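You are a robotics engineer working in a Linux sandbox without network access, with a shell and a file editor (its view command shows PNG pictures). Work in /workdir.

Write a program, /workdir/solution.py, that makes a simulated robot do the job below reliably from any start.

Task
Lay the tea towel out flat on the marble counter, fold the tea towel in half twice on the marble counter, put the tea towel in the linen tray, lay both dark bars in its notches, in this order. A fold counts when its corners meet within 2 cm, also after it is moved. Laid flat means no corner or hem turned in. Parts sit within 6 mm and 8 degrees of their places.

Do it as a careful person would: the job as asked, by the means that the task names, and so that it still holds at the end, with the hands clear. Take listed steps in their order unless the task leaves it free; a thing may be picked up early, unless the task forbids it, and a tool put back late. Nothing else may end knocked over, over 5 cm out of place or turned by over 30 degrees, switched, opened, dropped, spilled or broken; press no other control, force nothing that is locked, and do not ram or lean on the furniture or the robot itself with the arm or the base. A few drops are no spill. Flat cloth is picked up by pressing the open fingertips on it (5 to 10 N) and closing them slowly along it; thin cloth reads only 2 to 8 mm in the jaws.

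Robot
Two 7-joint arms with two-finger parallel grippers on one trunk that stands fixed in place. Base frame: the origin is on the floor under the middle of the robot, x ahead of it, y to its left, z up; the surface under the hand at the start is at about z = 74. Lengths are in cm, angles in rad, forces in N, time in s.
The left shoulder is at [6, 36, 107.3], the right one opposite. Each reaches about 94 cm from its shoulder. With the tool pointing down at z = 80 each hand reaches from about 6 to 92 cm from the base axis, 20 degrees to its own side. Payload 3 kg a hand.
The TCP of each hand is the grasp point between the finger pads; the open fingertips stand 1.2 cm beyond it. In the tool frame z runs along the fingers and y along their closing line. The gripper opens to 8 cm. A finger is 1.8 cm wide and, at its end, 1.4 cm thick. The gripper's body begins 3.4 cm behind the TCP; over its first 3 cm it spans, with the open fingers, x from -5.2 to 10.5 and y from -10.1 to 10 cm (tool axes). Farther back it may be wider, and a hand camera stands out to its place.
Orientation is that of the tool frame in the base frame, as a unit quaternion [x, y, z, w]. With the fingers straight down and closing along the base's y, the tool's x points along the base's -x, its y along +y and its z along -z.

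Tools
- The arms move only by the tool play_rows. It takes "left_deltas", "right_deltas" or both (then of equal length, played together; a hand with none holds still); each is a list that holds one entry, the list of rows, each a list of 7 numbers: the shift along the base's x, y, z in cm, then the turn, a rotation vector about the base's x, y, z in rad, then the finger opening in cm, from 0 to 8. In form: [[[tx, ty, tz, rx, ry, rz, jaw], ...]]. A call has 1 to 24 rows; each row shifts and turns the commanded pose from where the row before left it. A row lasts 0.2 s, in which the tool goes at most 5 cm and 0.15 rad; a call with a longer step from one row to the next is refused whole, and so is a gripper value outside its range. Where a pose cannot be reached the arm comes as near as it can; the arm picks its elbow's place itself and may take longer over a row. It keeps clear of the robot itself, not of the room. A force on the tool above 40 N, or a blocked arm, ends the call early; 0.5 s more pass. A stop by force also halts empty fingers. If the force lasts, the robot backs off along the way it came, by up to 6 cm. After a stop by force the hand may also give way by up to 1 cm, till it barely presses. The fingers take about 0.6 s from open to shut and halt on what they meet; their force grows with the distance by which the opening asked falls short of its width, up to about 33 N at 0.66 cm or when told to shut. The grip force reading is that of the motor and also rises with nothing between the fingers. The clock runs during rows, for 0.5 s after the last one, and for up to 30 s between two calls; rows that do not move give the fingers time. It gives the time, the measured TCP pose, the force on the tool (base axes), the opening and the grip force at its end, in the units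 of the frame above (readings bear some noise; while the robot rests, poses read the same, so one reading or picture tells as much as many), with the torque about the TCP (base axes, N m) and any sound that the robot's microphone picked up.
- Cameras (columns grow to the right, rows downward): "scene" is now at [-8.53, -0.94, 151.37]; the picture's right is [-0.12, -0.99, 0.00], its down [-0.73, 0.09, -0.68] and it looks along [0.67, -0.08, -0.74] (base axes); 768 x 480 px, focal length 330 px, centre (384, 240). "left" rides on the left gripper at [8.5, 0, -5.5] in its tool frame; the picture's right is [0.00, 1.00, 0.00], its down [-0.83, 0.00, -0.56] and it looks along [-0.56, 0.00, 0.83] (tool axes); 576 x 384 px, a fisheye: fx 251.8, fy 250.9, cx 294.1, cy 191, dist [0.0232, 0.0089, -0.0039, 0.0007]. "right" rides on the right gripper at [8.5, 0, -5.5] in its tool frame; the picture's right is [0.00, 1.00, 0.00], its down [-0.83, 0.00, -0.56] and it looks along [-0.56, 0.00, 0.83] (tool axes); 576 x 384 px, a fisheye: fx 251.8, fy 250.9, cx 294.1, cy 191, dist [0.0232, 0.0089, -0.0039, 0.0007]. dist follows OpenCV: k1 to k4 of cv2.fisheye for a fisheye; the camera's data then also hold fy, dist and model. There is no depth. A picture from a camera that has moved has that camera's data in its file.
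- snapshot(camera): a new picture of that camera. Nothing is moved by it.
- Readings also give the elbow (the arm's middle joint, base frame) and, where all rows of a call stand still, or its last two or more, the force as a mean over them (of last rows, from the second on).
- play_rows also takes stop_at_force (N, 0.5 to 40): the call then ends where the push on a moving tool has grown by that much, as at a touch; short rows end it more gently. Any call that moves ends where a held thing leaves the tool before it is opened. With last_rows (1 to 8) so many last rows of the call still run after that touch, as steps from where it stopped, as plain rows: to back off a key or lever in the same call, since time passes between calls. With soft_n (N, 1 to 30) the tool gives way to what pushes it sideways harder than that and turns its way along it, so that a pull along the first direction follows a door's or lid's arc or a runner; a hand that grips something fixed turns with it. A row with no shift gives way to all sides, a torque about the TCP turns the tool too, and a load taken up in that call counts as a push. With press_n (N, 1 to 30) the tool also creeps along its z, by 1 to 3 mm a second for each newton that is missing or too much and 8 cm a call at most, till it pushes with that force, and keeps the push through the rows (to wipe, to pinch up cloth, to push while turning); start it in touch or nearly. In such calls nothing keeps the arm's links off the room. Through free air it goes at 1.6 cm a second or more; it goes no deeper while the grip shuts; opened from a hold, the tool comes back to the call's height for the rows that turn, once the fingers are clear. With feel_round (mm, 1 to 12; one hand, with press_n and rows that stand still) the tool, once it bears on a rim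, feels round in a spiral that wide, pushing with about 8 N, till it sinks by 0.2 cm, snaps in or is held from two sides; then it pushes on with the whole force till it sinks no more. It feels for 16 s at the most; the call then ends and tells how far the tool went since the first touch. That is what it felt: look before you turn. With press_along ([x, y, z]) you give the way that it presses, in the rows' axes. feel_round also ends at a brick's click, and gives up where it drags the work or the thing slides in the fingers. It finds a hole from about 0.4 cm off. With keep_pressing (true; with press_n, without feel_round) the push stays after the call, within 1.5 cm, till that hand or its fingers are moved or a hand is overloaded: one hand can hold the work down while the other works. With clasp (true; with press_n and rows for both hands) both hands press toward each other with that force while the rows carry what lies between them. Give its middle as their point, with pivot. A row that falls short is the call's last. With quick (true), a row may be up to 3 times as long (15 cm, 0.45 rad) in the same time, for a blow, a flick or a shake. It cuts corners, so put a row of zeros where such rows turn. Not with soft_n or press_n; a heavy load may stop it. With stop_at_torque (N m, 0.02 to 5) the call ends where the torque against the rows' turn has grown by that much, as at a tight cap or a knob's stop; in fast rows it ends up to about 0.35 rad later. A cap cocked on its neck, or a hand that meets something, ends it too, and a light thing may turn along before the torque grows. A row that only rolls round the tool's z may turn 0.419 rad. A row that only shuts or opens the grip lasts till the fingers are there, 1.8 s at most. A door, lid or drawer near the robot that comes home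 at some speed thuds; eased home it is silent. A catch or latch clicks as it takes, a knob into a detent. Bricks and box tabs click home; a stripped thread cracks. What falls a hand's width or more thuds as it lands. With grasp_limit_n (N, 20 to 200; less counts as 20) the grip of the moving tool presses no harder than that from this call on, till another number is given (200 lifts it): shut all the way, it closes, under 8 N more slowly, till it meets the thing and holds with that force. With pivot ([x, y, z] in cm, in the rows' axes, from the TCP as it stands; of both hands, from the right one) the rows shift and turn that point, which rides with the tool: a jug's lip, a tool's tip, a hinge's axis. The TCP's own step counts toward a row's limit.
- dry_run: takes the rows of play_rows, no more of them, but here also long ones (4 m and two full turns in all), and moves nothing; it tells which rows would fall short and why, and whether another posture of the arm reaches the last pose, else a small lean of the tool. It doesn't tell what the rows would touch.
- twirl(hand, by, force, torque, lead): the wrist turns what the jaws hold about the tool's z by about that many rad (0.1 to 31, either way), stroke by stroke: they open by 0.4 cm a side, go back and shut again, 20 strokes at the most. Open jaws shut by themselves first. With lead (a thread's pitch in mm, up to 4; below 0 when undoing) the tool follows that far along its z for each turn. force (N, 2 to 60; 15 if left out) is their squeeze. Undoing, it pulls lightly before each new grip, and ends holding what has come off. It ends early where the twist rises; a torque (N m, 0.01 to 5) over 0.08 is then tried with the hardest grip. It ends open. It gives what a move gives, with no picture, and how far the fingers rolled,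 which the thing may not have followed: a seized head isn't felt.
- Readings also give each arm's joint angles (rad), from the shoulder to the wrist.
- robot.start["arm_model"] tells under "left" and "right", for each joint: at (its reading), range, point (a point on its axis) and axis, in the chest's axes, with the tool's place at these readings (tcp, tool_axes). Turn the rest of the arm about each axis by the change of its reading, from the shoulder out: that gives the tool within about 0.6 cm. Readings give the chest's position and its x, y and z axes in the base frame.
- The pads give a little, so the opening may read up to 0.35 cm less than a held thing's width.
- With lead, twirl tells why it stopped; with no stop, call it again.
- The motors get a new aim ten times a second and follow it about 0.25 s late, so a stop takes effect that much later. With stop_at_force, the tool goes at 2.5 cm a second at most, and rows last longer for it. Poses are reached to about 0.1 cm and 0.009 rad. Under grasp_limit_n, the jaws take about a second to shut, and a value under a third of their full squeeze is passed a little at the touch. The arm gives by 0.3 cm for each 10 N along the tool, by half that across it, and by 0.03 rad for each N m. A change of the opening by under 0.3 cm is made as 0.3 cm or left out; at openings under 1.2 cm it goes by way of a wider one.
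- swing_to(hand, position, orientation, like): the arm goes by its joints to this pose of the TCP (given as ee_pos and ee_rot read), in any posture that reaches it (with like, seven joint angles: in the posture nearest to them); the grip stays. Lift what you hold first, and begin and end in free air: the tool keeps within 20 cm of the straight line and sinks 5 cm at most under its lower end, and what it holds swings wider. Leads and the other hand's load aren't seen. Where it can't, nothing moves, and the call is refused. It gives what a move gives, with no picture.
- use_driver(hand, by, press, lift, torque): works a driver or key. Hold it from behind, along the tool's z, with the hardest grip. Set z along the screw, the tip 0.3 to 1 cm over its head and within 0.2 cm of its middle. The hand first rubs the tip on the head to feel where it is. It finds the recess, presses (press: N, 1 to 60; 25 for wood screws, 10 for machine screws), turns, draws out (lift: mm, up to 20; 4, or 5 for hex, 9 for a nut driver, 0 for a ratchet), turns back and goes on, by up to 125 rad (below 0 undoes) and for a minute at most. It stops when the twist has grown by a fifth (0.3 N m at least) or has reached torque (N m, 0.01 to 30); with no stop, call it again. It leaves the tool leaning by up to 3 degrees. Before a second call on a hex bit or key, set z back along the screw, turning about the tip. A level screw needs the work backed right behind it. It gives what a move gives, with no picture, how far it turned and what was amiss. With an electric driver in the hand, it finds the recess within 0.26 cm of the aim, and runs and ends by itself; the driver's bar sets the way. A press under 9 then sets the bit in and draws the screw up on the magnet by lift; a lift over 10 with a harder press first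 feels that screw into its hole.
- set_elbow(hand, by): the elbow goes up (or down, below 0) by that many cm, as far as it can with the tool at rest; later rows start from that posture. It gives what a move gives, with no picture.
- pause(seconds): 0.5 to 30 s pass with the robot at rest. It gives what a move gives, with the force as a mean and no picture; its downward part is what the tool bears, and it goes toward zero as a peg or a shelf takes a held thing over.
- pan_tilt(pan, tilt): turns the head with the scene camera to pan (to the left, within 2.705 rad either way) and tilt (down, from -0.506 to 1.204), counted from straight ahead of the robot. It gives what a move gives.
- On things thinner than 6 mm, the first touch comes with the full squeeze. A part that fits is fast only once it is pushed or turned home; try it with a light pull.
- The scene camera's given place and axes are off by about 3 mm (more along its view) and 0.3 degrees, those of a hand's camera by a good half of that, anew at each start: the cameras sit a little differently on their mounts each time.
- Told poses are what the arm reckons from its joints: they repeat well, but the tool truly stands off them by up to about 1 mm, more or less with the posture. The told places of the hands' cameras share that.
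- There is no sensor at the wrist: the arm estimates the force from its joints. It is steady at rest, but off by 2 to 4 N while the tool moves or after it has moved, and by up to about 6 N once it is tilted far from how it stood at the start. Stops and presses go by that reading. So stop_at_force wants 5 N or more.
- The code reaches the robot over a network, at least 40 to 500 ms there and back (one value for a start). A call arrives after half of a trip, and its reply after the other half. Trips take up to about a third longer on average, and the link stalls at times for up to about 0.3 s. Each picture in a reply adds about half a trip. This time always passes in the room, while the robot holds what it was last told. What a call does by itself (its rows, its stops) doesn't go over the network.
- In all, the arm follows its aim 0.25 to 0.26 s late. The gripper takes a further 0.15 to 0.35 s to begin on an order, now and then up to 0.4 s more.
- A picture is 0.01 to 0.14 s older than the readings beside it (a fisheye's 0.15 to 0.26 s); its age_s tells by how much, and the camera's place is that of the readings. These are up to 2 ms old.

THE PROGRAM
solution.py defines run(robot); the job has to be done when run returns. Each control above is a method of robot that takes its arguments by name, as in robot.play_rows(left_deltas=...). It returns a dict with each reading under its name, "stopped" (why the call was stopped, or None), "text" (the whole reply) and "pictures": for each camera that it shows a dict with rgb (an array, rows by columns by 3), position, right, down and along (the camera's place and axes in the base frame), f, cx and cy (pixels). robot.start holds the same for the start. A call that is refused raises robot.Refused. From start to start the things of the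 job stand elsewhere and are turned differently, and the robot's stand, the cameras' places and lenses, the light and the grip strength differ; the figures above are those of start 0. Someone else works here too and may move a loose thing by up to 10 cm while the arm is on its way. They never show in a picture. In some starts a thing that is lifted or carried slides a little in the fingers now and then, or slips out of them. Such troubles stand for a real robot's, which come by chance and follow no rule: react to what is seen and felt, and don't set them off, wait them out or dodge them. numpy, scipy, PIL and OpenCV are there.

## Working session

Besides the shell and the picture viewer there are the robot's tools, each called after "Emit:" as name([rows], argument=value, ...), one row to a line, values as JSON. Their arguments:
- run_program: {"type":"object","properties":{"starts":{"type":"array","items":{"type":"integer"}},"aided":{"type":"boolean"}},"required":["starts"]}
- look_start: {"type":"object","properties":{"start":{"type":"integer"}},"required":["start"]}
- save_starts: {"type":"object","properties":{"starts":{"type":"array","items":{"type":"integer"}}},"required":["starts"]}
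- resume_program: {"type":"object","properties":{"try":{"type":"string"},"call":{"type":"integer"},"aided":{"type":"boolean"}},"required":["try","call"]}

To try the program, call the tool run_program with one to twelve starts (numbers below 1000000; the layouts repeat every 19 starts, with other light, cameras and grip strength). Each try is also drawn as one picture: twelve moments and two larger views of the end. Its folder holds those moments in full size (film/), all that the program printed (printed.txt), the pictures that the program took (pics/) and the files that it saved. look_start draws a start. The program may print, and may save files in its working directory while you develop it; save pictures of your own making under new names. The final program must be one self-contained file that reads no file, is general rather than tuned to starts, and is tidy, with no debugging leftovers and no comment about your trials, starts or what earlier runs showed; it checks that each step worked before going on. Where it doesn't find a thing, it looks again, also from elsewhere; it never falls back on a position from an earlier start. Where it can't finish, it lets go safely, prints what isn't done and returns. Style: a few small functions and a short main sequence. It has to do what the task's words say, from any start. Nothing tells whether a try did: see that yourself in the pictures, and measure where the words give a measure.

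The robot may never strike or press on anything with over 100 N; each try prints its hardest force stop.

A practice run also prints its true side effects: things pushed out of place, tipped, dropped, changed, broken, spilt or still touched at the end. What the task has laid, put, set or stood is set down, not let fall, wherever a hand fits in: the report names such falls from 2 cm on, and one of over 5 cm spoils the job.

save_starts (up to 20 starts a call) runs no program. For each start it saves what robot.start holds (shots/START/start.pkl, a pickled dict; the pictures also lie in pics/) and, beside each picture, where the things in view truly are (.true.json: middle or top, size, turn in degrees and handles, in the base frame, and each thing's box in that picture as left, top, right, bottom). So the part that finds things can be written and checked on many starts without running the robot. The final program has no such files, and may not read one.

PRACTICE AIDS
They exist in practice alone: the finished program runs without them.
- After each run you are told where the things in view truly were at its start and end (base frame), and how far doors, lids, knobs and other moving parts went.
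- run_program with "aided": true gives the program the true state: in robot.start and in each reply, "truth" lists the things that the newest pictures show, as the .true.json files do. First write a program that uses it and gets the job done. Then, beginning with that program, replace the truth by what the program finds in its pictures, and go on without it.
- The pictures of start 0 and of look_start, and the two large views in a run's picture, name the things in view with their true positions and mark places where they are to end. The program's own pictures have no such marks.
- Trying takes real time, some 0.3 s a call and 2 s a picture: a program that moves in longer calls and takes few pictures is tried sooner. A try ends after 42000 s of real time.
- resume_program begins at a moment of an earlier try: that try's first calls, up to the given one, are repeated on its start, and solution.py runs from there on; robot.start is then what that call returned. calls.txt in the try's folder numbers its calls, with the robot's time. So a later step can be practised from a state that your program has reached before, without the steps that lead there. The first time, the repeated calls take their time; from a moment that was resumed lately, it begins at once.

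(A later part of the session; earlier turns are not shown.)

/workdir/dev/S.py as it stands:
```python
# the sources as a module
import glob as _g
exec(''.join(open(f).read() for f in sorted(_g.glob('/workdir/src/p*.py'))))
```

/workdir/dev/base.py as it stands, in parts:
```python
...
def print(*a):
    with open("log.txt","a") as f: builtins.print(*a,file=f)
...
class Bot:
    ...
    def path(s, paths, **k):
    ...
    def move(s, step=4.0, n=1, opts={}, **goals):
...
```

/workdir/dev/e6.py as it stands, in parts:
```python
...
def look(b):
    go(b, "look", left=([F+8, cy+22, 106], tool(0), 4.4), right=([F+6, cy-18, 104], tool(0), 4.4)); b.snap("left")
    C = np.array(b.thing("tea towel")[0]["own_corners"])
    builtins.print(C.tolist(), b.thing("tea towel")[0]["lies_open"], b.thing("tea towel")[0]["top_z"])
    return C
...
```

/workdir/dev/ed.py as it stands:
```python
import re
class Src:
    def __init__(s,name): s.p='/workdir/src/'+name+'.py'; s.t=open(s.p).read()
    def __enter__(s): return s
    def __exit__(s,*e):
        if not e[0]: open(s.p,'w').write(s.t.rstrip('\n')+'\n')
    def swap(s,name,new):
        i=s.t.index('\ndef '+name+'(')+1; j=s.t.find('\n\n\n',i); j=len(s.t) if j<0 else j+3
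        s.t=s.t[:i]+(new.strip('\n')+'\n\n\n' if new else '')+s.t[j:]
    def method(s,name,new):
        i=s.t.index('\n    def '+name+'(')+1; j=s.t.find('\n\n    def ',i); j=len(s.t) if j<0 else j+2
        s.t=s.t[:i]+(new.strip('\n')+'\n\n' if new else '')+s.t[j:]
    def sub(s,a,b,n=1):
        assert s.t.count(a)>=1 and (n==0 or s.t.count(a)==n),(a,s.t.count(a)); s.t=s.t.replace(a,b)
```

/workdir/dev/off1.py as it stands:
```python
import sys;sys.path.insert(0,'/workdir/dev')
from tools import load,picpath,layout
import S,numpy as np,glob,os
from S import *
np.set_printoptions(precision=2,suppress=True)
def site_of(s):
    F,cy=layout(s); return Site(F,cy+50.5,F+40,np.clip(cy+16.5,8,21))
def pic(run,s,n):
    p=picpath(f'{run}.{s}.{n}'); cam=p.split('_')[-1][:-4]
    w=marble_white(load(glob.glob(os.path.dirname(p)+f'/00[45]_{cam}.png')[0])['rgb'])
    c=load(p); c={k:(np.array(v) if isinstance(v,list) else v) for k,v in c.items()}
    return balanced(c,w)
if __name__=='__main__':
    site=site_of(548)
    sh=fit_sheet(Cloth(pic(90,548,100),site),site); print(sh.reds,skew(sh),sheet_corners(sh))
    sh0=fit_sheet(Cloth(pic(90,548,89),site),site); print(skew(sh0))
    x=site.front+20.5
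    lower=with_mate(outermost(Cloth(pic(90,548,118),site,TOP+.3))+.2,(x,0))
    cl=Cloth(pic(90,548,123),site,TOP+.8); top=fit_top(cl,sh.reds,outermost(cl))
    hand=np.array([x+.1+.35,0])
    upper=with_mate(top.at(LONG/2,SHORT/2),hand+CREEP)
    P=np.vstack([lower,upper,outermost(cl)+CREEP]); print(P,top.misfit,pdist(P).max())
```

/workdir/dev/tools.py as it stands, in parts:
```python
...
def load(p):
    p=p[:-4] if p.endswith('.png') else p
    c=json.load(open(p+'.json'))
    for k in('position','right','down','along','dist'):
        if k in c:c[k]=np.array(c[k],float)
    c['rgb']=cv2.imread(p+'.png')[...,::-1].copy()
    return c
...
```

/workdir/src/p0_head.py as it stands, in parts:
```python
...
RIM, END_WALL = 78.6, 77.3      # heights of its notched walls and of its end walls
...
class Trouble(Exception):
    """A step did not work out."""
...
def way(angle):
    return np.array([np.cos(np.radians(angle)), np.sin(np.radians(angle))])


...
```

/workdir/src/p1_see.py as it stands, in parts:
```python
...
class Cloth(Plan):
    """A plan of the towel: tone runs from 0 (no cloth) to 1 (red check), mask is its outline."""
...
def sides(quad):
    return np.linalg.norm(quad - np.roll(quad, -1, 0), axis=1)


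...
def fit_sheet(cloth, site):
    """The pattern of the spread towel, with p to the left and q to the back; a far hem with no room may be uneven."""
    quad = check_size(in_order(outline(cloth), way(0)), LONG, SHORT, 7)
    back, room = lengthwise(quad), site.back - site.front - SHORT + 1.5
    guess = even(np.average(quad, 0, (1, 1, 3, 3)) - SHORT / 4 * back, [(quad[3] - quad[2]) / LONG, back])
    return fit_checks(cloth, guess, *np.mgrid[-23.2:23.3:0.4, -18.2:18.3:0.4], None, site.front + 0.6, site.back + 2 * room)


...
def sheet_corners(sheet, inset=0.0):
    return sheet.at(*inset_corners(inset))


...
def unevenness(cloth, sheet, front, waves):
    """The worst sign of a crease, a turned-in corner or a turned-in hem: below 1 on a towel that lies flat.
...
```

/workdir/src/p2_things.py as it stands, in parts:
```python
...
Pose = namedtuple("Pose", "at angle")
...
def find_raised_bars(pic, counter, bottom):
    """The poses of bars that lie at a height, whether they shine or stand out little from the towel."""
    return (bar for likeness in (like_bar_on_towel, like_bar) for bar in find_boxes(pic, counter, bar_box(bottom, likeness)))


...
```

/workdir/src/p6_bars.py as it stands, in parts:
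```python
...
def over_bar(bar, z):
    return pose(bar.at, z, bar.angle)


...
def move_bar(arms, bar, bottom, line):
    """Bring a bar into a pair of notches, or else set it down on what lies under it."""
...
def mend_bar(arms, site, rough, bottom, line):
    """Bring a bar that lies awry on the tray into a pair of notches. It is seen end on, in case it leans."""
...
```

```bash
cd /workdir && python3 - <<'E'
import sys; sys.path.insert(0,'dev')
from ed import Src
with Src('p6_bars') as s:
    s.sub('''def take_bar(''','''def slid(bar, by):
    return Pose(bar.at + by * way(bar.angle), bar.angle)


def take_bar(''')
    s.swap('mend_bar','''def mend_bar(arms, site, rough, bottom, line):
    """Bring a bar that lies awry on the tray into a pair of notches.

    It is looked at end on, in case it leans, and gripped where no wall is under the fingers.
    """
    arms.jaw["right"] = 8
    arms.move(right=[over_bar(slid(rough, -5), 104)])
    for bar in find_raised_bars(arms.look("right"), site, bottom):
        if abs((bar.at - rough.at) @ way(rough.angle + 90)) < 4:
            room = {by: abs(abs((slid(bar, by).at - line.at) @ way(line.angle)) - WALL) for by in (0, -2.5, 2.5)}
            by = 0 if room[0] > 2.5 else max(room, key=room.get)
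            return move_bar(arms, slid(bar, by), bottom, slid(line, by))
    raise Trouble("a bar does not show where it is felt")
''')
    s.sub("line._replace(at=line.at + shift * way(line.angle))","slid(line, shift)")
    s.sub('"""Grip a bar by its middle and lift it,','"""Grip a bar and lift it,')
with Src('p0_head') as s:
    s.sub('''RIM, END_WALL''','''WALL = 11.0                     # how far its notched walls stand from its middle
RIM, END_WALL''')
E
cat src/p4_towel.py
```

```text
# ---------------------------------------------------------------- finding the way about

Site = namedtuple("Site", "front left back lane")


def first_sight(arms):
    for tilt in (0.85, 0.7, 1.0, 0.85):
        counter = find_counter(arms.look("scene"))
        if counter:
            return counter
        arms.robot.pan_tilt(pan=0, tilt=tilt)
    raise Trouble("the marble counter does not show")


def look_with_both(arms, x, y, z):
    arms.move(left=[pose((x, y + 22), z, 0)], right=[pose((x, y - 22), z, 0)])
    arms.rest(0.5)
    return [arms.look(hand) for hand in HANDS]


def survey(arms):
    """The marble's edges, how far back it is free, and the y of the middle of the towel's place."""
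    rough = first_sight(arms)
    fronts = [seen.front for seen in map(find_counter, look_with_both(arms, rough.front + 11, rough.left - 50, 107))
              if seen and abs(seen.front - rough.front - 1.5) < 2.5]
    counter = Counter(max(fronts, default=rough.front + 1.5) + 0.25, rough.left)
    card = find_card(look_with_both(arms, counter.front + 23, counter.left - 46, 116), counter)
    lane = np.clip(counter.left - 34, 8, 21)
    back = min([counter.front + 45] + [x for x, y in card if y > lane - 24])
    return Site(*counter, max(back, counter.front + 30), lane)


def parked(site, hand):
    return pose((site.front + 10, site.lane + {"left": 26, "right": -44}[hand]), 104, 0)


def see_cloth(arms, site, hand, z=TOP + 0.1):
    cloth = Cloth(arms.look(hand), site, z)
    if cloth.mask.sum() < 60 * cloth.res ** 2:
        raise Trouble("the towel does not show")
    return cloth


def view(arms, site, hand, at, height, z=TOP + 0.1):
    """The towel at the level z, as one hand's camera sees it from over a place."""
    arms.jaw[hand] = 1.5
    arms.move(**{hand: [pose((max(at[0], NEAREST), at[1]), height, 0)]})
    return see_cloth(arms, site, hand, z)


def overview(arms, site):
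    """The towel as seen from over its place, or else from over the tray."""
    arms.move(right=[parked(site, "right")])
    with suppress(Trouble):
        cloth = view(arms, site, "left", (site.front + 12, site.lane + 2), 107)
        if cloth.points(cloth.mask)[:, 1].mean() > site.lane - 28:
            return cloth
    arms.move(left=[parked(site, "left")])
    return view(arms, site, "right", (site.front + 12, site.lane - 44), 107)


def abreast(y, span, *points):
    """Paths for both hands, facing each other, through points (x, z) or (x, z, tilt of the fingers toward the robot)."""
    return {hand: [pose((x, y + side * span / 2), z, -90 * side, side * sum(tilt)) for x, z, *tilt in points]
            for hand, side in SIDE.items()}


def put_down(arms, site):
    """Lift what cloth the hands hold clear of the counter's edge, lower it on to the counter and take them away."""
    apart = arms.at("left") - arms.at("right")
    if np.linalg.norm(apart) < 22:
        arms.grip(4, "left")
        arms.shift(left=[*14 * unit(apart[:2]), 3])
    laden = [hand for hand in HANDS if arms.holds(hand) and (arms.at(hand)[2] > 80 or arms.at(hand)[0] < site.front)]
    idle = [hand for hand in HANDS if hand not in laden]
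    if idle:
        with suppress(Trouble):
            arms.release(4, *idle)
            arms.move(**{hand: [parked(site, hand)] for hand in idle})
    if laden:
        high, paths = 128 if idle else 110, {}
        shift = site.lane - np.mean([arms.at(hand)[1] - 6 * SIDE[hand] for hand in laden])
        for hand in laden:
            x, y, _, yaw = arms.aloft(hand, high)[:4]
            paths[hand] = [pose((min(x, site.front + 28), y), high, yaw),
                           *(pose((site.front + 16, y + shift), z, yaw) for z in (high, 81))]
        with suppress(Trouble):
            arms.move(step=3, **paths)
        with suppress(Trouble):
            arms.release(4, *laden)


# ---------------------------------------------------------------- spreading the towel

def slide(arms, width, **ways):
    """Press on the cloth at one point and slide it to another; near the shoulder, bend the wrist so that it does not judder."""
    pitch = {hand: np.clip(2.5 * (min(reach(hand, at) for at in points) - 48), -20, 0) for hand, points in ways.items()}
    arms.stroke(PUSH, width, **{hand: [pose(at, TOUCH, 0, 0, pitch[hand]) for at in points] for hand, points in ways.items()})


def long_edge(corner):
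    """The point of the long hem that is pinched to hold a corner."""
    across = left_of(corner.long)
    return Edge(corner.at + INSET * corner.long, corner.long, across * np.sign(across @ corner.short))


def handed(corner, hand):
    """The corner with that hem taken as its long one which the hand would hold at the front of the flat towel."""
    if (left_of(corner.long) @ corner.short > 0) == (hand == "left"):
        return corner
    return corner._replace(long=corner.short, short=corner.long)


def can_pinch(site, hand, corner):
    spot = over(hand, long_edge(handed(corner, hand)), TOUCH)
    return (reach(hand, spot) < 80 and abs(spot[3] - MID_YAW[hand]) < 155
            and site.front - 1.5 < spot[0] < site.back - 9)


def draw_in(arms, site, hand, corner):
    """Slide a corner inward if it lies too near the shoulder, or so near the counter's edge that a finger would miss the top."""
    edge = long_edge(corner)
    lack = site.front + 0.3 - (edge.at - 2 * edge.inward)[0]
    shift = (lack + 1.5) * way(0) * (lack > 0)
    while reach(hand, edge.at + shift) < CRAMPED:
        shift += 2 * way(-50 * SIDE[hand])
    if shift.any():
        x, y = corner.at + 5 * unit(corner.long + corner.short)
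        at = np.array([max(x, site.front + 2), y])
        slide(arms, 0, **{hand: (at, at + shift)})
    return corner._replace(at=corner.at + shift)


def pinch_corner(arms, site, hand, corner):
    """Hover over a corner and pinch it if it lies open in a close picture; tell whether it did."""
    corner = draw_in(arms, site, hand, handed(corner, hand))
    arms.jaw[hand] = 6
    arms.move(**{hand: [over(hand, long_edge(corner), z) for z in (max(arms.at(hand)[2] - 8, 88), 87)]})
    for again in (handed(c, hand) for c in find_corners(Cloth(arms.look(hand), site), CLEAR)):
        if np.linalg.norm(again.at - corner.at) < 4 and again.long @ corner.long > 0.7:
            arms.pinch(4.8, **{hand: long_edge(again)})
            return True
    return False


def pinch_tip(arms, hand, cloth, outward):
    """Pinch the part of the towel that stands out farthest in a direction, from its sides so that it gets no dog-ear.

    Far from the shoulder, where the hand leans outward, the jaws close across the arm so that both fingers touch.
    """
    tip = tip_of(cloth, outward)[0]
    along = heading(outward if reach(hand, tip) < REACH + 2 else tip - SHOULDER[hand][:2])
    edge = Edge(tip, way(MID_YAW[hand] + (along - MID_YAW[hand] + 90) % 180 - 90), np.zeros(2))
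    arms.move(**{hand: [over(hand, edge, max(arms.at(hand)[2] - 8, 92))]})
    arms.pinch(5.4, **{hand: edge})


def pinch_flap(arms, site, cloth):
    """Pinch one of the narrowest tips of the towel's outline with the left hand."""
    tips = [(outward, *tip_of(cloth, outward)) for outward in map(way, range(0, 360, 15))]
    tips = [(area * np.random.uniform(1, 1.5), outward) for outward, (x, y), area in tips
            if site.front + 3 < x < site.back - 9 and site.lane - 24 < y < site.left - 3]
    if not tips:
        return fetch_towel(arms, site, cloth)
    pinch_tip(arms, "left", cloth, min(tips, key=lambda tip: tip[0])[1])


def fetch_towel(arms, site, cloth):
    """Pinch a towel that has strayed from its place anywhere, to bring it back."""
    points = cloth.points(~cloth.grown(~cloth.mask, 3) & (cloth.x > site.front + 1))
    if not len(points):
        raise Trouble("the towel is out of reach")
    at = points[np.argmin(np.linalg.norm(points - points.mean(0) - np.random.normal(0, 2, 2), axis=1))]
    hand = "left" if at[1] > site.lane - 20 else "right"
    arms.move(**{other: [pose((max(at[0], NEAREST), at[1]), 100, 0) if other == hand else parked(site, other)] for other in HANDS})
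    arms.pinch(6, **{hand: Edge(at, way(0), np.zeros(2))})
    arms.rise(hand)
    raise Trouble("the towel has to come back to its place")


def trail(arms, site, path):
    """Hang the towel from the left hand and draw it along the counter, so that its lowest corner trails behind.

    The path holds points (y, z), with y counted from where it ends. The towel hangs free at the second one.
    """
    x = site.front + 13
    end = min(site.left - 4, site.lane + 28, np.sqrt(REACH ** 2 - x ** 2) - 3)
    spots = [pose((x, end + y), z, -90) for y, z in path]
    arms.move(left=[pose((x, arms.at("left")[1]), 104, arms.here("left")[3]), *spots[:2]], right=[parked(site, "right")] * 3)
    arms.rest(1)
    arms.move(step=3, left=spots[2:])


def pinch_tail(arms, site):
    """Trail the towel, lower down if it hangs short, and pinch its end with the right hand."""
    for path in (((-39, 138), (-54, 136), (-50, 132), (-21, 122), (0, 101)),
                 ((-25, 118), (-40, 114), (-37, 107), (-18, 94), (0, 80))):
        trail(arms, site, path)
        head = arms.at("left")[1]
        for _ in range(3):
            cloth = view(arms, site, "right", (site.front + 11, head - 42), 102)
            if head - tip_of(cloth, way(-90))[0][1] < 19:
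                break
            with suppress(Trouble):
                pinch_tip(arms, "right", cloth, way(-90))
                return arms.rise("right", z=82)
    raise Trouble("the towel does not trail")


def lay_diagonal(arms, site):
    """Stretch the towel, held by opposite corners, and lay it as a triangle whose free corners point at the robot."""
    y, span = min(site.lane + 29, site.left - 5) - 25, np.clip(np.linalg.norm(arms.at("left") - arms.at("right")), 27.5, 46)
    near, far = site.front - 3, min(site.front + 30, site.back - 7)
    tilt = max(3 * (NEAREST - 2 - near), 0)
    arms.move(**abreast(y, span, (site.front + 10, 108), (near, 106, tilt)))
    arms.feel(8, **abreast(y, 51, (near, 106, tilt)))
    span = arms.at("left")[1] - arms.at("right")[1] - 2
    arms.move(step=2.5, **abreast(y, span, (near, 100, tilt), (near + 7, 96, tilt / 2), (far, 84)))
    arms.release(4, "right")


def pinch_mate(arms, site):
    """Pinch the triangle's free corner that shares a long hem with the one in the left hand, if it lies on top."""
    held = arms.at("left")[:2]
    cloth = view(arms, site, "right", (site.front + 9, held[1] - 36), 101)
    for corner in (handed(c, "right") for c in find_corners(cloth, CLEAR)):
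        hem = held - corner.at
        if (SHORT + 0.5 < np.linalg.norm(hem) < LONG + 1 and hem[0] > 7 and unit(hem) @ corner.long > 0.8
                and can_pinch(site, "right", corner) and lies_on_top(cloth, corner)):
            return pinch_corner(arms, site, "right", corner)
    return False


def lay_flat(arms, site):
    """Hang the towel by its long hem and lay it down toward the robot."""
    arms.rise(*HANDS, z=84)
    arms.move(**abreast(site.lane, 35, (site.front + 14, 115)))
    arms.feel(10, **abreast(site.lane, SPAN, (site.front + 14, 115)))
    span = arms.at("left")[1] - arms.at("right")[1]
    if span < 38:
        raise Trouble("the hands hold no long hem")
    x = min(np.clip(site.back + 2.5, site.front + 37.5, site.front + 42), FARTHEST)
    tilt = np.interp(x, (FARTHEST - 6, FARTHEST), (-10, -25))
    arms.move(step=3, **abreast(site.lane, span, (x, 113, tilt), (x, 110.5, tilt)))
    arms.rest(1.5)
    arms.move(step=3.5, **abreast(site.lane, span, (x - 8, 105.5, tilt), (x - 33.5, 79.8),
                                  (min(x - 33.5, front_line(site) + 4), 79.8)))
    arms.release(5, *HANDS)


def front_line(site):
    """The x at which the spread towel's near hem belongs: behind the counter's edge if there is room for that."""
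    return np.clip(site.back - SHORT - 0.5, site.front - 2.5, max(site.front + 1.5, NEAREST - 2))


def slide_sheet(arms, site, points, x):
    """Press on the spread towel at two points and slide them till they lie abreast at x."""
    goals = np.c_[[x, x], site.lane + np.array([0.5, -0.5]) * np.linalg.norm(points[0] - points[1])]
    slide(arms, 8, **dict(zip(HANDS, zip(points, goals))))


def smooth(arms, site, sheet):
    """Slide the towel till its near hem hangs over the counter's edge and falls open, and draw it back."""
    x, hem = max(site.front + 2, NEAREST), site.front - 7
    slide_sheet(arms, site, sheet.at([14, -14], [x - hem - SHORT / 2] * 2), x)
    depth = min(30, site.back - 5 - front_line(site))
    slide_sheet(arms, site, np.array([(hem + depth, site.lane + y) for y in (14, -14)]), front_line(site) + depth)


def square_up(arms, site, sheet):
    """Slide the spread towel on to its place."""
    depth = 9 if sheet_corners(sheet)[:2, 0].mean() > front_line(site) + 2 else min(28, site.back - 6 - front_line(site))
    slide_sheet(arms, site, sheet.at([14, -14], [depth - SHORT / 2] * 2), front_line(site) + depth + 0.5)


def unskew(arms, site, sheet, by):
    """Stretch the spread towel's shorter diagonal, so that its far hem goes so far to the left."""
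    depth = min(SHORT - 4, site.back - 6 - sheet_corners(sheet)[:2, 0].mean())
    left, right = sheet.at([LONG / 2 - 4, 4 - LONG / 2], np.array([depth, 4])[::1 if by > 0 else -1] - SHORT / 2)
    pull = (0.5 + 0.5 * abs(by)) * unit(left - right)
    slide(arms, 0, left=(left, left + pull), right=(right, right - pull))


def spread_by_corner(arms, site, cloth):
    """From one corner, get the one opposite, then the other end of its long hem, and lay the towel down.

    Where a corner does not show, the towel is left stretched out, which brings others to light.
    """
    corners = [c for c in find_corners(cloth, CLEAR + 0.02) if can_pinch(site, "left", c) and c.at[1] > site.lane - 20]
    corners.sort(key=lambda c: c.misfit + 0.02 * (handed(c, "left") is not c) + 0.002 * (c.at[0] - c.at[1])
                 + 0.004 * max(CRAMPED - reach("left", c.at), 0))
    arms.move(right=[arms.aloft("right", 95), parked(site, "right")])
    by_corner = any(pinch_corner(arms, site, "left", corner) for corner in corners[:3])
    if not by_corner:
        pinch_flap(arms, site, overview(arms, site))
    pinch_tail(arms, site)
    lay_diagonal(arms, site)
    if by_corner and pinch_mate(arms, site):
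        lay_flat(arms, site)
    else:
        arms.release(4, "left")


def in_place(site, sheet):
    near = sheet_corners(sheet)[:2]
    behind = near[:, 0] - front_line(site)
    return -1.8 < behind.min() and behind.max() < 7 and np.ptp(behind) < 5 and abs(near[:, 1].mean() - site.lane) < 6


def spread(arms, site):
    """Lay the towel out flat, and give how it lies."""
    remedies = pulls = 0
    squeezed = max(front_line(site) + SHORT - site.back, 0)
    for done in arms.attempts(ROUNDS):
        cloth, sheet = overview(arms, site), None
        for hand in HANDS:
            arms.untwist(hand)
        with suppress(Trouble):
            sheet = fit_sheet(cloth, site)
        uneven = sheet and unevenness(cloth, sheet, site.front + 0.5, pulls) > 1 + min(0.08 * done, 0.5) + 0.25 * squeezed
        try:
            if not sheet or sheet.misfit > 0.14 or (uneven and remedies > 1):
                remedies = pulls = 0
                spread_by_corner(arms, site, cloth)
            elif uneven:
                remedies, pulls = remedies + 1, 0
                smooth(arms, site, sheet)
            elif not in_place(site, sheet):
                square_up(arms, site, sheet)
            elif abs(lacking_skew(sheet)) > 0.5 and pulls < 2:
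                pulls += 1
                unskew(arms, site, sheet, lacking_skew(sheet))
            else:
                return sheet
        except Trouble as trouble:
            print("Spreading the towel again:", trouble)
            put_down(arms, site)
    raise Trouble("the towel is not laid flat")
```

```bash
cd /workdir && sed -n 1,99p src/p5_fold.py; sed -n 122,176p src/p5_fold.py
```

```text
# ---------------------------------------------------------------- folding

def hem_middle(sheet, side):
    """Where the left (1) or the right (-1) short hem is pinched for the first fold."""
    at, behind = sheet.at([side * (LONG / 2 - 2.5)] * 2, np.array([0, 4]) + 0.22 * side + 0.06)
    return Edge(at, -side * left_of(unit(behind - at)), np.zeros(2))


def fold_once(arms, site, sheet):
    """Lift the towel by the middles of its short hems and lay it down doubled, with its open side to the robot.

    Its hems come up over the counter's edge, which keeps their corners from turning under.
    """
    arms.jaw.update(left=4.8, right=4.8)
    arms.move(**{hand: [over(hand, hem_middle(sheet, side), z) for z in (92, 88)] for hand, side in SIDE.items()})
    arms.pinch(4.8, **{hand: hem_middle(fit_end(Cloth(arms.look(hand), site), sheet, side), side) for hand, side in SIDE.items()})
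    left, right = arms.at("left"), arms.at("right")
    span, edge, x = np.linalg.norm(left - right), site.front, site.front + 20.5
    arms.move(step=3, **abreast(site.lane, span, ((left[0] + right[0]) / 2, 94), (edge - 4, 94)))
    arms.rest(1)
    arms.move(step=2.5, **abreast(site.lane, span, (edge - 4, 89.5), (edge + 3, 89.5), (edge + 10, 87, 10),
                                  (x - 6, 81, 25), (x - 3.5, 77.7, 25), (x, 77.6, 25)))


def swing_path(left, right, shift):
    """The way from the fold's left end round the front to its right end, which it misses by a shift."""
    middle, half = (left + right) / 2, np.linalg.norm(left - right) / 2
    arc = ((0, 0.975, 5, 10), (25, 0.9, 8, 2), (60, 0.85, 10, 0), (110, 0.85, 10, -4), (140, 0.9, 8, -14),
           (160, 0.965, 5.5, -21), (179, 1.015, 3.8, -25))
    return [pose(middle + share * half * way(90 + turn) + shift * min(turn / 160, 1), TOP + height, turn - 90, lean)
            for turn, share, height, lean in arc]


def see_corners(arms, site, z):
    """A plan of the place where the corners are to meet, taken while the left hand holds the towel."""
    with suppress(Trouble):
        arms.move(right=[pose((max(site.front + 6, NEAREST), site.lane - 36), 97, 0)])
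    cloth = see_cloth(arms, site, "right", z)
    arms.move(right=[parked(site, "right")])
    return cloth


def with_mate(corner, fold):
    """A corner, and the one that is as much too short as it is too long for a fold held at that place."""
    return np.array([corner, (2 * (fold[0] - DROP) - corner[0], corner[1])])


def fold_again(arms, site, reds, slack):
    """Let go of the fold's right end and swing its left end on to it, once more if it lands well off.

    Tell whether the corners meet within the slack. If they do not, this fold is opened again.
    """
    left, right = arms.at("left")[:2], arms.at("right")[:2]
    arms.release(6, "right")
    lower = with_mate(outermost(see_corners(arms, site, TOP + 0.3)) + 0.2, right)
    shift, back = np.array([0.1, -0.9]), []
    for _ in range(2):
        path = swing_path(left, right, shift)
        arms.move(step=2.5, left=back + path[3 * bool(back):])
        cloth = see_corners(arms, site, TOP + 0.8)
        top = fit_top(cloth, reds, outermost(cloth))
        upper = with_mate(top.at(LONG / 2, SHORT / 2), arms.at("left") + CREEP)
        meet = top.misfit < 0.075 and pdist(np.vstack([lower, upper, outermost(cloth) + CREEP])).max() < slack
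        miss = lower.mean(0) - upper.mean(0)
        if meet or np.linalg.norm(miss) < 0.9:
            break
        shift, back = shift + np.clip(0.85 * miss, -1.5, 1.5), path[-2:1:-1]
    if not meet:
        arms.move(step=2.5, left=path[-2::-1] + [pose(left, TOP + 3.8, -90, 25)])
    arms.release(6, "left")
    return meet


def unfold(arms, site, reds):
    """Pinch the once folded towel's top layer by its corners and lay the towel out again."""
    top = fit_flap(overview(arms, site), reds)
    edges = {hand: Edge(top.at(side * (LONG / 2 - INSET), 3 - SHORT / 2), way(-90 * side), np.zeros(2))
             for hand, side in SIDE.items()}
    arms.move(**{hand: [over(hand, edge, 92)] for hand, edge in edges.items()})
    arms.pinch(4.2, **edges)
    lay_flat(arms, site)


# ---------------------------------------------------------------- into the tray

def see_pack(arms, site, hand, at, inward, z=TOP + 0.7):
    """A plan of the twice folded towel and its corners, as seen looking inward from its short open end."""
    cloth = view(arms, site, hand, at, z + 24, z)
    return cloth, check_size(in_order(outline(cloth, site.front + 0.9), inward), SHORT / 2, LONG / 2, 2.5)


def pat(arms, hand, quad, z):
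    """Press the tips of the folded towel's open corners flat, where they lie at the level z."""
    inward = unit(quad[2] - quad[0])
    arms.stroke(PUSH, 0, **{hand: [pose(quad[0] + 1.2 * inward, TOUCH + z - TOP, heading(inward) - 90 * SIDE[hand])]})




def scoop_pose(site, y, back, down, width):
    """The pose with the lower fingertip so far back and down from the counter's edge, and the upper one over the cloth.

    The hand lies as flat as the trunk lets it.
    """
    lean = np.clip(3.5 * (site.front - max(back, 1.9) - 18), 25, 65)
    fingers, upward = way(lean - 90), way(lean)
    tip = np.array([site.front - back, TOP - min(down, max(width * upward[1] - 2.1, 0.3))])
    x, z = tip - 1.2 * fingers + width / 2 * upward
    return pose((x, y), z, 90, lean)


def take_corners(arms, site, y):
    """Scoop the overhanging corners up with the lower finger, and lift the towel if the grip has all four."""
    scoop = np.array([(1.0, 4.4, 8), (1.1, 3.4, 7), (1.5, 2.3, 6), (1.9, 1.3, 5), (1.9, 0.5, 4),
                      (1.2, 0.3, 3.4), (0.6, 0.2, 2.8), (0.6, 0, 2), (0.6, -0.1, 1.4)])
    entry, path = scoop_pose(site, y, 4.5, 4.4, 8), [scoop_pose(site, y, *row) for row in scoop]
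    at = lambda x, z, lean: pose((site.front + x, y), z, 90, lean)
    arms.jaw["right"] = 8
    arms.move(left=[parked(site, "left")] * 2, right=[at(8, 94, 0), raised(entry, 82)])
    arms.move(step=2, right=[entry, path[0]])
    arms.play({"right": np.c_[np.diff(path, axis=0)[:, :3], np.zeros((len(path) - 1, 3)), scoop[1:, 2]]})
    arms.grip(0, "right")
    if arms.opening("right") < 0.37:
        arms.grip(4, "right")
        arms.move(step=2, right=[raised(entry, 82)])
        arms.move(right=[at(8, 94, 0), parked(site, "right")])
        return False
    arms.move(step=2.5, right=[at(0, 81, path[0][4] - 10), at(5, 93, 20), at(14, 104, 0)])
    return True


def put_in_tray(arms, site):
    """Lift the folded towel by its corners and lay it down along its diagonal, into a near corner of the tray."""
    _, quad = see_pack(arms, site, "left", (site.front + 12, site.lane - 11), way(90))
    pat(arms, "left", quad, TOP + 0.3)
    for overhang in (4, 5, 4):
        quad = slide_to_edge(arms, site, quad, overhang)
        tray, _ = see_tray(arms, site)
        if take_corners(arms, site, quad[0, 1]):
            break
    else:
        raise Trouble("the grip misses the corners")
    toward = tray.angle - DIAGONAL
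    at = lambda ahead, aside, z, lean=0: pose(tray.at + ahead * way(toward) + aside * way(toward + 90), z, toward + 90, lean)
    arms.move(step=3, right=[at(15.5, 0, 105.5)])
    arms.rest(1)
    arms.move(step=2, right=[at(15, 0, 102), at(15, 0, 99), at(11.5, -1.5, 93), at(3.5, -3.5, 86), at(-3.5, -2.5, 82, 15)])
    arms.feel(10, right=[at(-9, -0.5, 79.4, 20)])
    arms.release(4, "right")


def check_stowed(arms, site):
```

```bash
cd /workdir && for d in runs/08[2-9]_* runs/090_*; do t=$(tail -1 $d/calls.txt | awk '{print $2}'); f=$d/log.txt; [ -f $f ] || f=$d/printed.txt; echo "$(basename $d) t=$t spread=$(grep -c 'Spreading the' $f) open=$(grep -c 'Opening the' $f) over=$(grep -c 'Starting over' $f) notdone=$(grep -c 'Not done' $f)"; done; cat runs/090_start548/printed.txt | cut -c1-120
```

```text
082_start323 t=1242.9 spread=0 open=1 over=2 notdone=1
082_start324 t=352.6 spread=0 open=0 over=0 notdone=0
082_start325 t=1123.8 spread=0 open=0 over=3 notdone=1
082_start326 t=252.5 spread=0 open=0 over=0 notdone=0
082_start328 t=261.8 spread=0 open=0 over=0 notdone=0
082_start330 t=406.9 spread=0 open=0 over=0 notdone=0
082_start332 t=567.9 spread=0 open=1 over=2 notdone=1
082_start334 t=238.8 spread=0 open=0 over=0 notdone=0
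082_start336 t=239.6 spread=0 open=0 over=0 notdone=0
082_start338 t=646.8 spread=0 open=0 over=0 notdone=0
082_start339 t=555.9 spread=0 open=1 over=0 notdone=0
082_start341 t=666.8 spread=0 open=1 over=0 notdone=0
083_start342 t=246.6 spread=0 open=0 over=0 notdone=0
083_start343 t=266.0 spread=0 open=0 over=0 notdone=0
083_start344 t=312.5 spread=0 open=0 over=0 notdone=0
083_start345 t=365.0 spread=0 open=0 over=0 notdone=0
083_start346 t=269.6 spread=0 open=0 over=0 notdone=0
083_start347 t=222.8 spread=0 open=0 over=0 notdone=0
083_start348 t=343.9 spread=0 open=0 over=0 notdone=0
083_start351 t=341.5 spread=0 open=0 over=0 notdone=0
083_start354 t=265.6 spread=0 open=0 over=0 notdone=0
083_start355 t=564.9 spread=0 open=0 over=1 notdone=1
083_start357 t=312.0 spread=0 open=0 over=0 notdone=0
083_start359 t=302.3 spread=0 open=0 over=0 notdone=0
084_start361 t=270.5 spread=0 open=0 over=0 notdone=0
084_start362 t=315.7 spread=0 open=0 over=0 notdone=0
084_start364 t=461.6 spread=0 open=1 over=0 notdone=0
084_start366 t=322.7 spread=0 open=0 over=0 notdone=0
084_start367 t=584.7 spread=0 open=1 over=0 notdone=0
084_start368 t=2134.8 spread=1 open=0 over=3 notdone=1
084_start370 t=272.4 spread=0 open=0 over=0 notdone=0
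084_start371 t=394.1 spread=0 open=0 over=0 notdone=0
084_start374 t=355.5 spread=0 open=0 over=0 notdone=0
084_start375 t=323.6 spread=0 open=0 over=0 notdone=0
084_start376 t=297.8 spread=0 open=0 over=0 notdone=0
084_start393 t=312.9 spread=0 open=0 over=0 notdone=0
085_start387 t=58.8 spread=0 open=0 over=0 notdone=0
086_start400 t=261.6 spread=0 open=0 over=0 notdone=0
086_start406 t=370.5 spread=1 open=0 over=0 notdone=0
086_start408 t=252.5 spread=0 open=0 over=0 notdone=0
086_start412 t=232.7 spread=0 open=0 over=0 notdone=0
086_start419 t=280.3 spread=0 open=0 over=0 notdone=0
086_start425 t=285.1 spread=0 open=0 over=0 notdone=0
086_start427 t=263.2 spread=0 open=0 over=0 notdone=0
086_start438 t=243.9 spread=0 open=0 over=0 notdone=0
086_start444 t=261.9 spread=0 open=0 over=0 notdone=0
086_start446 t=741.3 spread=1 open=0 over=1 notdone=0
086_start463 t=405.6 spread=0 open=0 over=3 notdone=1
086_start482 t=1078.6 spread=1 open=1 over=2 notdone=0
087_start400 t=300.0 spread=0 open=0 over=0 notdone=0
088_start494 t=509.1 spread=0 open=1 over=0 notdone=0
088_start500 t=1786.9 spread=2 open=0 over=3 notdone=1
088_start501 t=1105.5 spread=2 open=3 over=0 notdone=1
088_start502 t=414.2 spread=0 open=0 over=1 notdone=0
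088_start503 t=381.0 spread=0 open=0 over=0 notdone=0
088_start505 t=393.7 spread=0 open=0 over=0 notdone=0
088_start507 t=316.6 spread=0 open=0 over=0 notdone=0
088_start509 t=1121.3 spread=1 open=0 over=1 notdone=0
088_start510 t=312.8 spread=0 open=0 over=0 notdone=0
088_start514 t=1233.5 spread=0 open=1 over=1 notdone=0
088_start520 t=398.8 spread=0 open=0 over=0 notdone=0
088_start539 t=337.3 spread=0 open=0 over=0 notdone=0
089_start309 t=303.5 spread=0 open=0 over=0 notdone=0
089_start330 t=547.4 spread=0 open=0 over=0 notdone=0
089_start338 t=768.5 spread=0 open=0 over=0 notdone=0
089_start344 t=1029.8 spread=2 open=0 over=0 notdone=1
089_start345 t=956.9 spread=0 open=0 over=0 notdone=1
089_start351 t=356.3 spread=0 open=0 over=0 notdone=0
089_start362 t=1230.2 spread=0 open=0 over=0 notdone=1
089_start371 t=584.4 spread=0 open=0 over=0 notdone=0
089_start374 t=335.9 spread=0 open=0 over=0 notdone=0
089_start446 t=410.1 spread=0 open=0 over=0 notdone=0
089_start505 t=417.1 spread=0 open=0 over=0 notdone=0
089_start509 t=449.8 spread=0 open=0 over=0 notdone=0
090_start540 t=391.4 spread=0 open=0 over=0 notdone=0
090_start541 t=400.5 spread=0 open=0 over=0 notdone=1
090_start542 t=331.5 spread=0 open=0 over=0 notdone=0
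090_start543 t=368.3 spread=0 open=0 over=0 notdone=0
090_start544 t=368.7 spread=0 open=0 over=0 notdone=0
090_start545 t=411.0 spread=0 open=0 over=0 notdone=0
090_start546 t=305.1 spread=0 open=0 over=0 notdone=0
090_start547 t=384.5 spread=0 open=0 over=0 notdone=0
090_start548 t=3027.8 spread=4 open=1 over=3 notdone=1
090_start549 t=424.2 spread=0 open=0 over=0 notdone=0
090_start550 t=459.0 spread=0 open=0 over=0 notdone=0
090_start551 t=730.2 spread=0 open=0 over=0 notdone=0
Opening the towel again: its corners do not meet
Starting over with the towel: stopped in row 3 (left hand): the held thing left the tool
Spreading the towel again: stopped in row 3 (right hand): the held thing left the tool
Spreading the towel again: stopped in row 3 (right hand): the held thing left the tool
Spreading the towel again: stopped in row 3 (right hand): the held thing left the tool
Spreading the towel again: the towel does not show
Starting over with the towel: the towel is not laid flat
Starting over with the towel: the towel is not laid flat
Not done: the towel is not folded and in the tray, and no bar is laid
```

```bash
cd /workdir && cat dev/story.py | head -40; for r in 089_start344 089_start345 089_start362 088_start500; do echo == $r; grep -E "fit_sheet|^\*\*" runs/$r/log.txt | cut -c1-130; done
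```

```text
import sys,re,glob,numpy as np
# one line a try: the sequence of steps with outcomes
def errs(T,k):
    d=lambda a,b: np.linalg.norm(T[a]-T[b])
    if k==1: return f'{d(0,3):.1f},{d(1,2):.1f}'
    return f'{max(d(a,b) for a in range(4) for b in range(a)):.1f}'
sel=sys.argv[3:] 
for d in sorted(glob.glob(f'runs/{int(sys.argv[1]):03d}_start*'),key=lambda s:int(s.split('start')[1])):
    if sel and d.split('start')[1] not in sel: continue
    L=open(d+'/log.txt').read().split('\n'); T=None; out=[]; last=''; pend=None
    for i,l in enumerate(L):
        if l.startswith('      T'): T=np.array(eval(l.split()[1])); op=l.split()[2]
        elif l.startswith('**'):
            m=re.sub(r'np\.float64|array','',l[3:]); out.append('{'+(m[-70:] if 'Error' in m or 'Trouble' in m else re.sub('^[^:]*: (the )?','',m)[:int(sys.argv[2]) if len(sys.argv)>2 else 30])+'}')
        elif l.startswith('   fit_sheet'): out.append(f"U{l.split()[2]}@{n}({op})")
        elif l.startswith('   lies_on_top False'): out.append('under')
        elif l.startswith('   variant'): out.append('v'+l.split()[1])
        elif l.startswith('   bar_shift'): out.append('shift'+l.split()[1])
        elif l.startswith('   in_order') and 'overview' not in last:
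            k=1 if 'fold_once' in last or 'fold_again>slide' in last else 2
            out.append(f"{'strip' if k==1 else 'tray' if 'stowed' in last else 'pack'}{n}={errs(T,k)}")
        elif l[:1].isdigit():
            n,t,who=l.split()[:3]
            if re.search(r'pinch>grip(>shift)?$',who):
                s=''
                for h,p,o in re.findall(r' ([LR])(\[[^]]*\]) F\S+ o([\d.]+)',l):
                    p=np.array(eval(p)); k=np.linalg.norm(T-p,axis=1).argmin(); s+=f'{h}c{k}({np.linalg.norm((T[k]-p)[:2]):.0f},{o})' if 'fold' not in who else f'{h}{o}'
                out.append(f"{n}{'tail' if 'tail' in who else ''}:{s}")
            for w,c in (('trail','~'),('lay_diagonal','△'),('lay_flat','LAY'),('square_up','SQUARE'),('pinch_flap','FLAP'),('fetch_towel','FETCH'),('draw_in','DRAW'),('fetch_bar>stroke','DRAG'),('smooth','SMOOTH'),('fold_once','F1'),('fold_again','F2'),('put_in_tray','STOW'),('take_bar','BAR')):
                if w in who and w not in last: out.append(c)
            if 'STOP' in l and 'feel' not in who: out.append(f"!{n}:{l.split('STOP')[1].split(':')[-1][:22]}")
            last=who
    print(d[9:].replace('start','s'),t,' '.join(out))
== 089_start344
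   fit_sheet U 0.71 skew -0.18 std 0.059 flaw 0.18 tips [-0.1,-0.0,-0.8,-0.5] sides [45.8,35.9,46.0,35.7] quad [[43.4,36.6],[42.7,
   fit_sheet U 0.72 skew 0.75 std 0.058 flaw 0.19 tips [-0.1,-0.2,-0.9,-0.6] sides [45.7,36.0,46.3,35.8] quad [[44.0,36.4],[42.6,-
** Spreading the towel again: stopped in row 3 (right hand): the held thing left the tool
** Spreading the towel again: the towel does not show
** Not done: the towel is not laid flat
== 089_start345
   fit_sheet U 0.75 skew -0.38 std 0.057 flaw 0.20 tips [-0.1,0.2,-0.3,-0.3] sides [45.1,35.5,45.8,35.1] quad [[43.7,31.5],[42.5,-
** Not done: stopped in row 5 (right hand): the held thing left the tool
   fit_sheet U 0.75 skew -0.01 std 0.055 flaw 0.20 tips [0.1,-0.0,0.3,-0.6] sides [45.2,34.3,45.6,36.3] quad [[41.4,30.0],[42.2,-1
   fit_sheet U 0.81 skew 1.44 std 0.056 flaw 0.20 tips [0.1,0.0,0.3,-0.4] sides [44.7,34.2,45.4,36.0] quad [[42.1,29.6],[42.4,-15.
== 089_start362
   fit_sheet U 1.43 skew -0.03 std 0.050 flaw 0.17 tips [-0.0,-0.5,-0.3,-0.5] sides [47.5,35.4,45.8,33.6] quad [[32.0,41.3],[36.7,
   fit_sheet U 3.59 skew 2.92 std 0.084 flaw 0.48 tips [3.1,-0.4,1.2,-0.2] sides [42.6,31.9,46.2,33.8] quad [[35.7,36.5],[39.7,-6.
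   fit_sheet U 0.64 skew 0.38 std 0.051 flaw 0.17 tips [-0.2,-0.3,0.1,-0.3] sides [45.7,35.0,45.0,36.3] quad [[33.8,40.4],[35.1,-5
   fit_sheet U 0.61 skew 0.08 std 0.051 flaw 0.16 tips [-0.3,-0.3,-0.0,-0.3] sides [45.8,35.3,45.4,36.2] quad [[33.8,40.6],[35.2,-
   fit_sheet U 0.62 skew 0.05 std 0.050 flaw 0.16 tips [-0.2,-0.3,-0.1,-0.4] sides [45.9,35.3,45.8,36.1] quad [[33.8,41.0],[35.1,-
   fit_sheet U 3.12 skew 2.51 std 0.069 flaw 0.49 tips [0.8,-0.4,2.5,-0.5] sides [46.0,35.4,41.9,33.7] quad [[36.6,41.4],[36.1,-4.
   fit_sheet U 1.81 skew 0.29 std 0.062 flaw 0.47 tips [0.0,-0.2,0.4,-0.4] sides [45.4,36.4,43.8,35.4] quad [[34.8,40.9],[34.7,-4.
   fit_sheet U 1.81 skew 0.75 std 0.062 flaw 0.47 tips [0.3,-0.4,0.4,-0.5] sides [45.5,36.7,43.7,35.4] quad [[35.9,40.7],[35.0,-4.
** Not done: the towel is not laid flat
== 088_start500
** Spreading the towel again: test slip
** Spreading the towel again: the towel does not show
   fit_sheet U 3.76 skew -0.89 std 0.060 flaw 0.22 tips [0.4,1.4,0.0,-0.8] sides [46.2,31.2,46.1,35.4] quad [[42.3,30.9],[44.7,-15
** Starting over with the towel: the towel is not laid flat
   fit_sheet U 1.59 skew -0.66 std 0.059 flaw 0.19 tips [0.2,0.9,-0.2,-0.7] sides [46.0,33.4,45.9,35.6] quad [[42.1,30.6],[44.1,-1
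   fit_sheet U 1.72 skew -0.82 std 0.059 flaw 0.20 tips [0.2,1.1,-0.1,-0.5] sides [45.8,33.3,45.7,35.3] quad [[42.6,31.4],[43.8,-1
   fit_sheet U 1.70 skew -0.82 std 0.059 flaw 0.20 tips [0.2,1.0,-0.2,-0.6] sides [45.9,33.3,46.0,35.2] quad [[42.7,31.2],[44.0,-1
   fit_sheet U 3.90 skew -1.69 std 0.065 flaw 0.27 tips [-0.0,1.8,0.6,-0.6] sides [46.2,31.1,45.6,34.9] quad [[42.6,31.1],[44.3,-1
   fit_sheet U 2.22 skew -1.10 std 0.060 flaw 0.23 tips [-0.1,1.0,0.2,-0.6] sides [46.0,32.8,45.9,35.4] quad [[42.3,31.1],[43.8,-1
   fit_sheet U 2.03 skew -1.10 std 0.060 flaw 0.22 tips [-0.1,1.1,0.2,-0.5] sides [45.7,33.0,45.9,35.4] quad [[42.0,31.0],[44.1,-1
** Starting over with the towel: the towel is not laid flat
   fit_sheet U 2.85 skew -1.46 std 0.069 flaw 0.36 tips [-0.3,1.2,0.2,-0.3] sides [45.6,32.2,45.8,35.5] quad [[41.6,30.1],[42.0,-1
   fit_sheet U 1.53 skew -1.08 std 0.060 flaw 0.33 tips [-0.2,0.9,0.2,-0.3] sides [45.9,33.5,45.6,35.3] quad [[42.4,31.4],[43.0,-1
   fit_sheet U 1.65 skew -1.10 std 0.060 flaw 0.35 tips [-0.2,0.9,0.2,-0.3] sides [45.7,33.3,45.6,35.4] quad [[42.4,31.2],[43.4,-1
   fit_sheet U 3.56 skew -1.62 std 0.071 flaw 0.27 tips [0.4,2.0,0.1,-0.3] sides [46.1,31.4,45.6,34.7] quad [[41.9,29.9],[43.6,-16
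   fit_sheet U 1.41 skew -1.04 std 0.059 flaw 0.26 tips [-0.1,0.9,0.1,-0.3] sides [46.1,33.6,45.6,35.3] quad [[42.4,31.3],[43.2,-1
   fit_sheet U 1.49 skew -1.18 std 0.061 flaw 0.27 tips [-0.2,1.0,0.1,-0.3] sides [46.0,33.5,45.3,35.2] quad [[42.6,31.5],[43.5,-1
   fit_sheet U 2.93 skew -1.27 std 0.063 flaw 0.30 tips [-0.1,1.1,0.3,-0.2] sides [46.7,32.1,45.7,34.9] quad [[42.8,31.1],[43.7,-1
   fit_sheet U 1.20 skew -1.03 std 0.058 flaw 0.23 tips [-0.2,0.7,0.0,-0.2] sides [46.2,33.8,45.6,35.3] quad [[42.0,31.2],[43.1,-1
** Starting over with the towel: the towel is not laid flat
** Not done: the towel is not folded and in the tray, and no bar is laid
```

```bash
cd /workdir && grep -n -B4 "fit_sheet U 1.49\|fit_sheet U 1.70\|fit_sheet U 1.20" runs/088_start500/log.txt | cut -c1-150; cat dev/tv.py | head -30; cat > dev/off6.py <<'E'
import sys;sys.path.insert(0,'/workdir/dev')
from off1 import *
import json
site=site_of(548)
for p in sorted(glob.glob('keep/090_start548/pics/*_left.json'),key=lambda p:int(os.path.basename(p).split('_')[0])):
    n=int(os.path.basename(p).split('_')[0]); c=json.load(open(p))
    if abs(c['position'][2]-112.5)<1 and n>20:
        cl=Cloth(pic(90,548,n),site)
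        try:
            sh=fit_sheet(cl,site)
            if sh.misfit<.14: print(n,'U %.2f'%unevenness(cl,sh,site.front+.5,0),np.round(8.49-np.linalg.norm(sheet_corners(sh)-sheet_corners(sh,6),axis=1),1),np.round(sides(sheet_corners(sh)),1),round(sh.flaw,2),flush=True)
            else: print(n,'-')
        except Trouble: print(n,'x',end=' ')
E
timeout 500 python3 dev/off6.py
```

```text
526-313 [832] spread>overview>move>move R[50.4,-36.0,103.9] F[1,1,0] o7.99 Jr[-0.0,-0.3,0.0,2.5,0.0,1.0,-0.0]
527-314 [834] spread>overview>view>move>move L[52.6,10.0,106.9] F[1,-2,0] o1.48 Jl[0.9,-0.0,-0.4,2.1,-0.0,1.1,0.5]
528-315 [0] spread>overview>view>see_cloth>look left
529-   in_order [[42.4,31.1],[42.0,-14.0],[77.5,-14.5],[78.0,30.2]] sides [45.1,35.4,44.7,35.6]
530:   fit_sheet U 1.70 skew -0.82 std 0.059 flaw 0.20 tips [0.2,1.0,-0.2,-0.6] sides [45.9,33.3,46.0,35.2] quad [[42.7,31.2],[44.0,-14.7],[77.3,-15.3
--
1012-612 [1603] spread>overview>move>move R[50.6,-36.0,104.0] F[1,-2,-1] o7.99 Jr[-0.0,-0.3,0.0,2.4,0.0,1.0,-0.0]
1013-613 [1606] spread>overview>view>move>move L[52.5,10.0,106.9] F[2,-1,0] o1.52 Jl[0.4,-0.0,0.1,2.1,0.0,1.1,0.5]
1014-614 [0] spread>overview>view>see_cloth>look left
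1015-   in_order [[42.4,31.0],[42.0,-14.2],[77.6,-14.5],[78.1,29.9]] sides [45.2,35.6,44.4,35.7]
1016:   fit_sheet U 1.49 skew -1.18 std 0.061 flaw 0.27 tips [-0.2,1.0,0.1,-0.3] sides [46.0,33.5,45.3,35.2] quad [[42.6,31.5],[43.5,-14.5],[77.0,-15.
--
1116-675 [1764] spread>overview>move>move R[50.5,-36.0,104.0] F[1,1,0] o7.99 Jr[-0.2,-0.3,0.2,2.5,0.1,1.0,-0.1]
1117-676 [1766] spread>overview>view>move>move L[52.4,10.1,107.0] F[2,-1,0] o1.48 Jl[0.4,-0.0,0.1,2.1,0.0,1.1,0.5]
1118-677 [0] spread>overview>view>see_cloth>look left
1119-   in_order [[42.0,30.8],[41.6,-14.5],[77.1,-14.5],[77.8,30.0]] sides [45.3,35.5,44.5,35.8]
1120:   fit_sheet U 1.20 skew -1.03 std 0.058 flaw 0.23 tips [-0.2,0.7,0.0,-0.2] sides [46.2,33.8,45.6,35.3] quad [[42.0,31.2],[43.1,-15.0],[76.9,-15.
import sys;sys.path.insert(0,'/workdir/dev')
from tools import *
# tv.py cols scale spec...  : plan views of the towel's place
ims=[]
for spec in sys.argv[3:]:
    s=int(spec.split('.')[1]); F,cy=layout(s); c=load(picpath(spec)); lane=np.clip(cy+16.5,8,21)
    im=top(c,F-7,F+43,lane-32,lane+32,float(sys.argv[2])); im=np.clip(im.astype('f')*200/np.percentile(im,80),0,255).astype('u1')
    cv2.putText(im,spec,(4,14),0,.5,(0,200,0),2); ims.append(im)
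cv2.imwrite('/workdir/v/a.png',grid(ims,int(sys.argv[1])))
71 U 1.31 [-0.1  0.  -0.6  0.6] [45.5 34.8 45.9 33.7] 0.13
89 U 0.73 [-0.7 -0.4  0.1  0.6] [45.5 35.2 44.6 34.8] 0.17
100 U 0.66 [-0.2 -0.5 -0.1  0.4] [44.7 35.3 44.5 34.6] 0.17
133 x 151 x 186 x 233 x 239 x 268 x 313 x 320 x 353 x 401 x 409 x 431 x 438 x 472 x 516 U 3.90 [-0.4 -0.4  0.1  0.7] [46.2 35.  41.1 36.3] 0.41
532 U 3.46 [-1.1  0.1 -0.3  0.7] [46.4 35.  41.5 36.7] 0.38
548 U 3.48 [-1.1 -0.1 -0.3  0.7] [46.5 35.1 41.5 36.7] 0.41
597 U 3.11 [-0.6 -0.8 -1.   0.6] [46.9 36.3 41.9 36.4] 0.37
613 U 2.95 [-1.1 -0.4 -0.8  0.7] [46.9 35.9 42.  36.9] 0.39
628 U 2.62 [-1.  -0.6 -1.   0.5] [47.  36.4 42.4 36.8] 0.43
678 U 2.84 [-1.1  0.1 -0.7  0.6] [47.  34.8 42.2 36.8] 0.39
693 U 2.17 [-1.  -0.3 -0.7  0.7] [46.7 35.8 43.3 36. ] 0.56
708 U 2.76 [-1.1 -0.5 -0.9  0.6] [47.1 36.3 42.2 36.8] 0.44
758 U 3.16 [-0.9 -0.4 -0.8  0.5] [47.3 35.8 41.8 36.7] 0.39
774 U 2.28 [-1.  -0.4 -0.8  0.8] [46.8 36.1 43.3 36. ] 0.59
790 U 2.27 [-0.9 -0.2 -0.8  0.8] [46.6 36.  43.4 35.5] 0.59
839 U 4.36 [-0.7  0.1  0.1  0.5] [46.6 35.2 40.6 36.4] 0.46
854 U 3.82 [-1.2 -0.6 -0.6  0.8] [47.2 36.2 41.2 36.7] 0.41
869 U 2.47 [-0.8 -0.7 -0.5  0.7] [46.8 36.4 42.5 36. ] 0.58
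906 x 937 x 969 x 973 x 1004 x 1010 x 1040 x 1083 U 8.23 [-0.6 -0.3  1.5  1.4] [45.3 33.7 45.7 26.8] 0.45
1098 U 2.40 [-0.2 -0.1  1.5  0.8] [46.  32.6 44.3 34.1] 0.4
1113 U 2.59 [-0.2 -0.1  1.6  0.1] [45.6 32.4 44.5 35.1] 0.34
1162 U 5.85 [1.5 1.  0.6 0.5] [46.2 34.3 44.  29.2] 0.55
1179 U 2.56 [ 0.2 -0.3  2.2  0.2] [45.7 34.1 42.5 34.4] 0.44
1194 U 2.27 [-0.2 -0.4  1.9 -0. ] [45.8 34.6 42.8 35.2] 0.33
1243 U 5.08 [ 0.5 -0.   1.9  0.9] [46.4 33.8 44.7 29.9] 0.47
1258 U 2.65 [-0.1 -0.7  2.3  0.1] [45.7 33.7 43.5 34.7] 0.37
1273 U 2.56 [-0.1 -0.7  2.2  0. ] [45.8 34.1 43.2 34.7] 0.37
```

```bash
cd /workdir && python3 dev/tv.py 3 7 90.548.516 90.548.693 90.548.869 90.548.1113 90.548.1273 88.500.614
```

```text
(no output)
```

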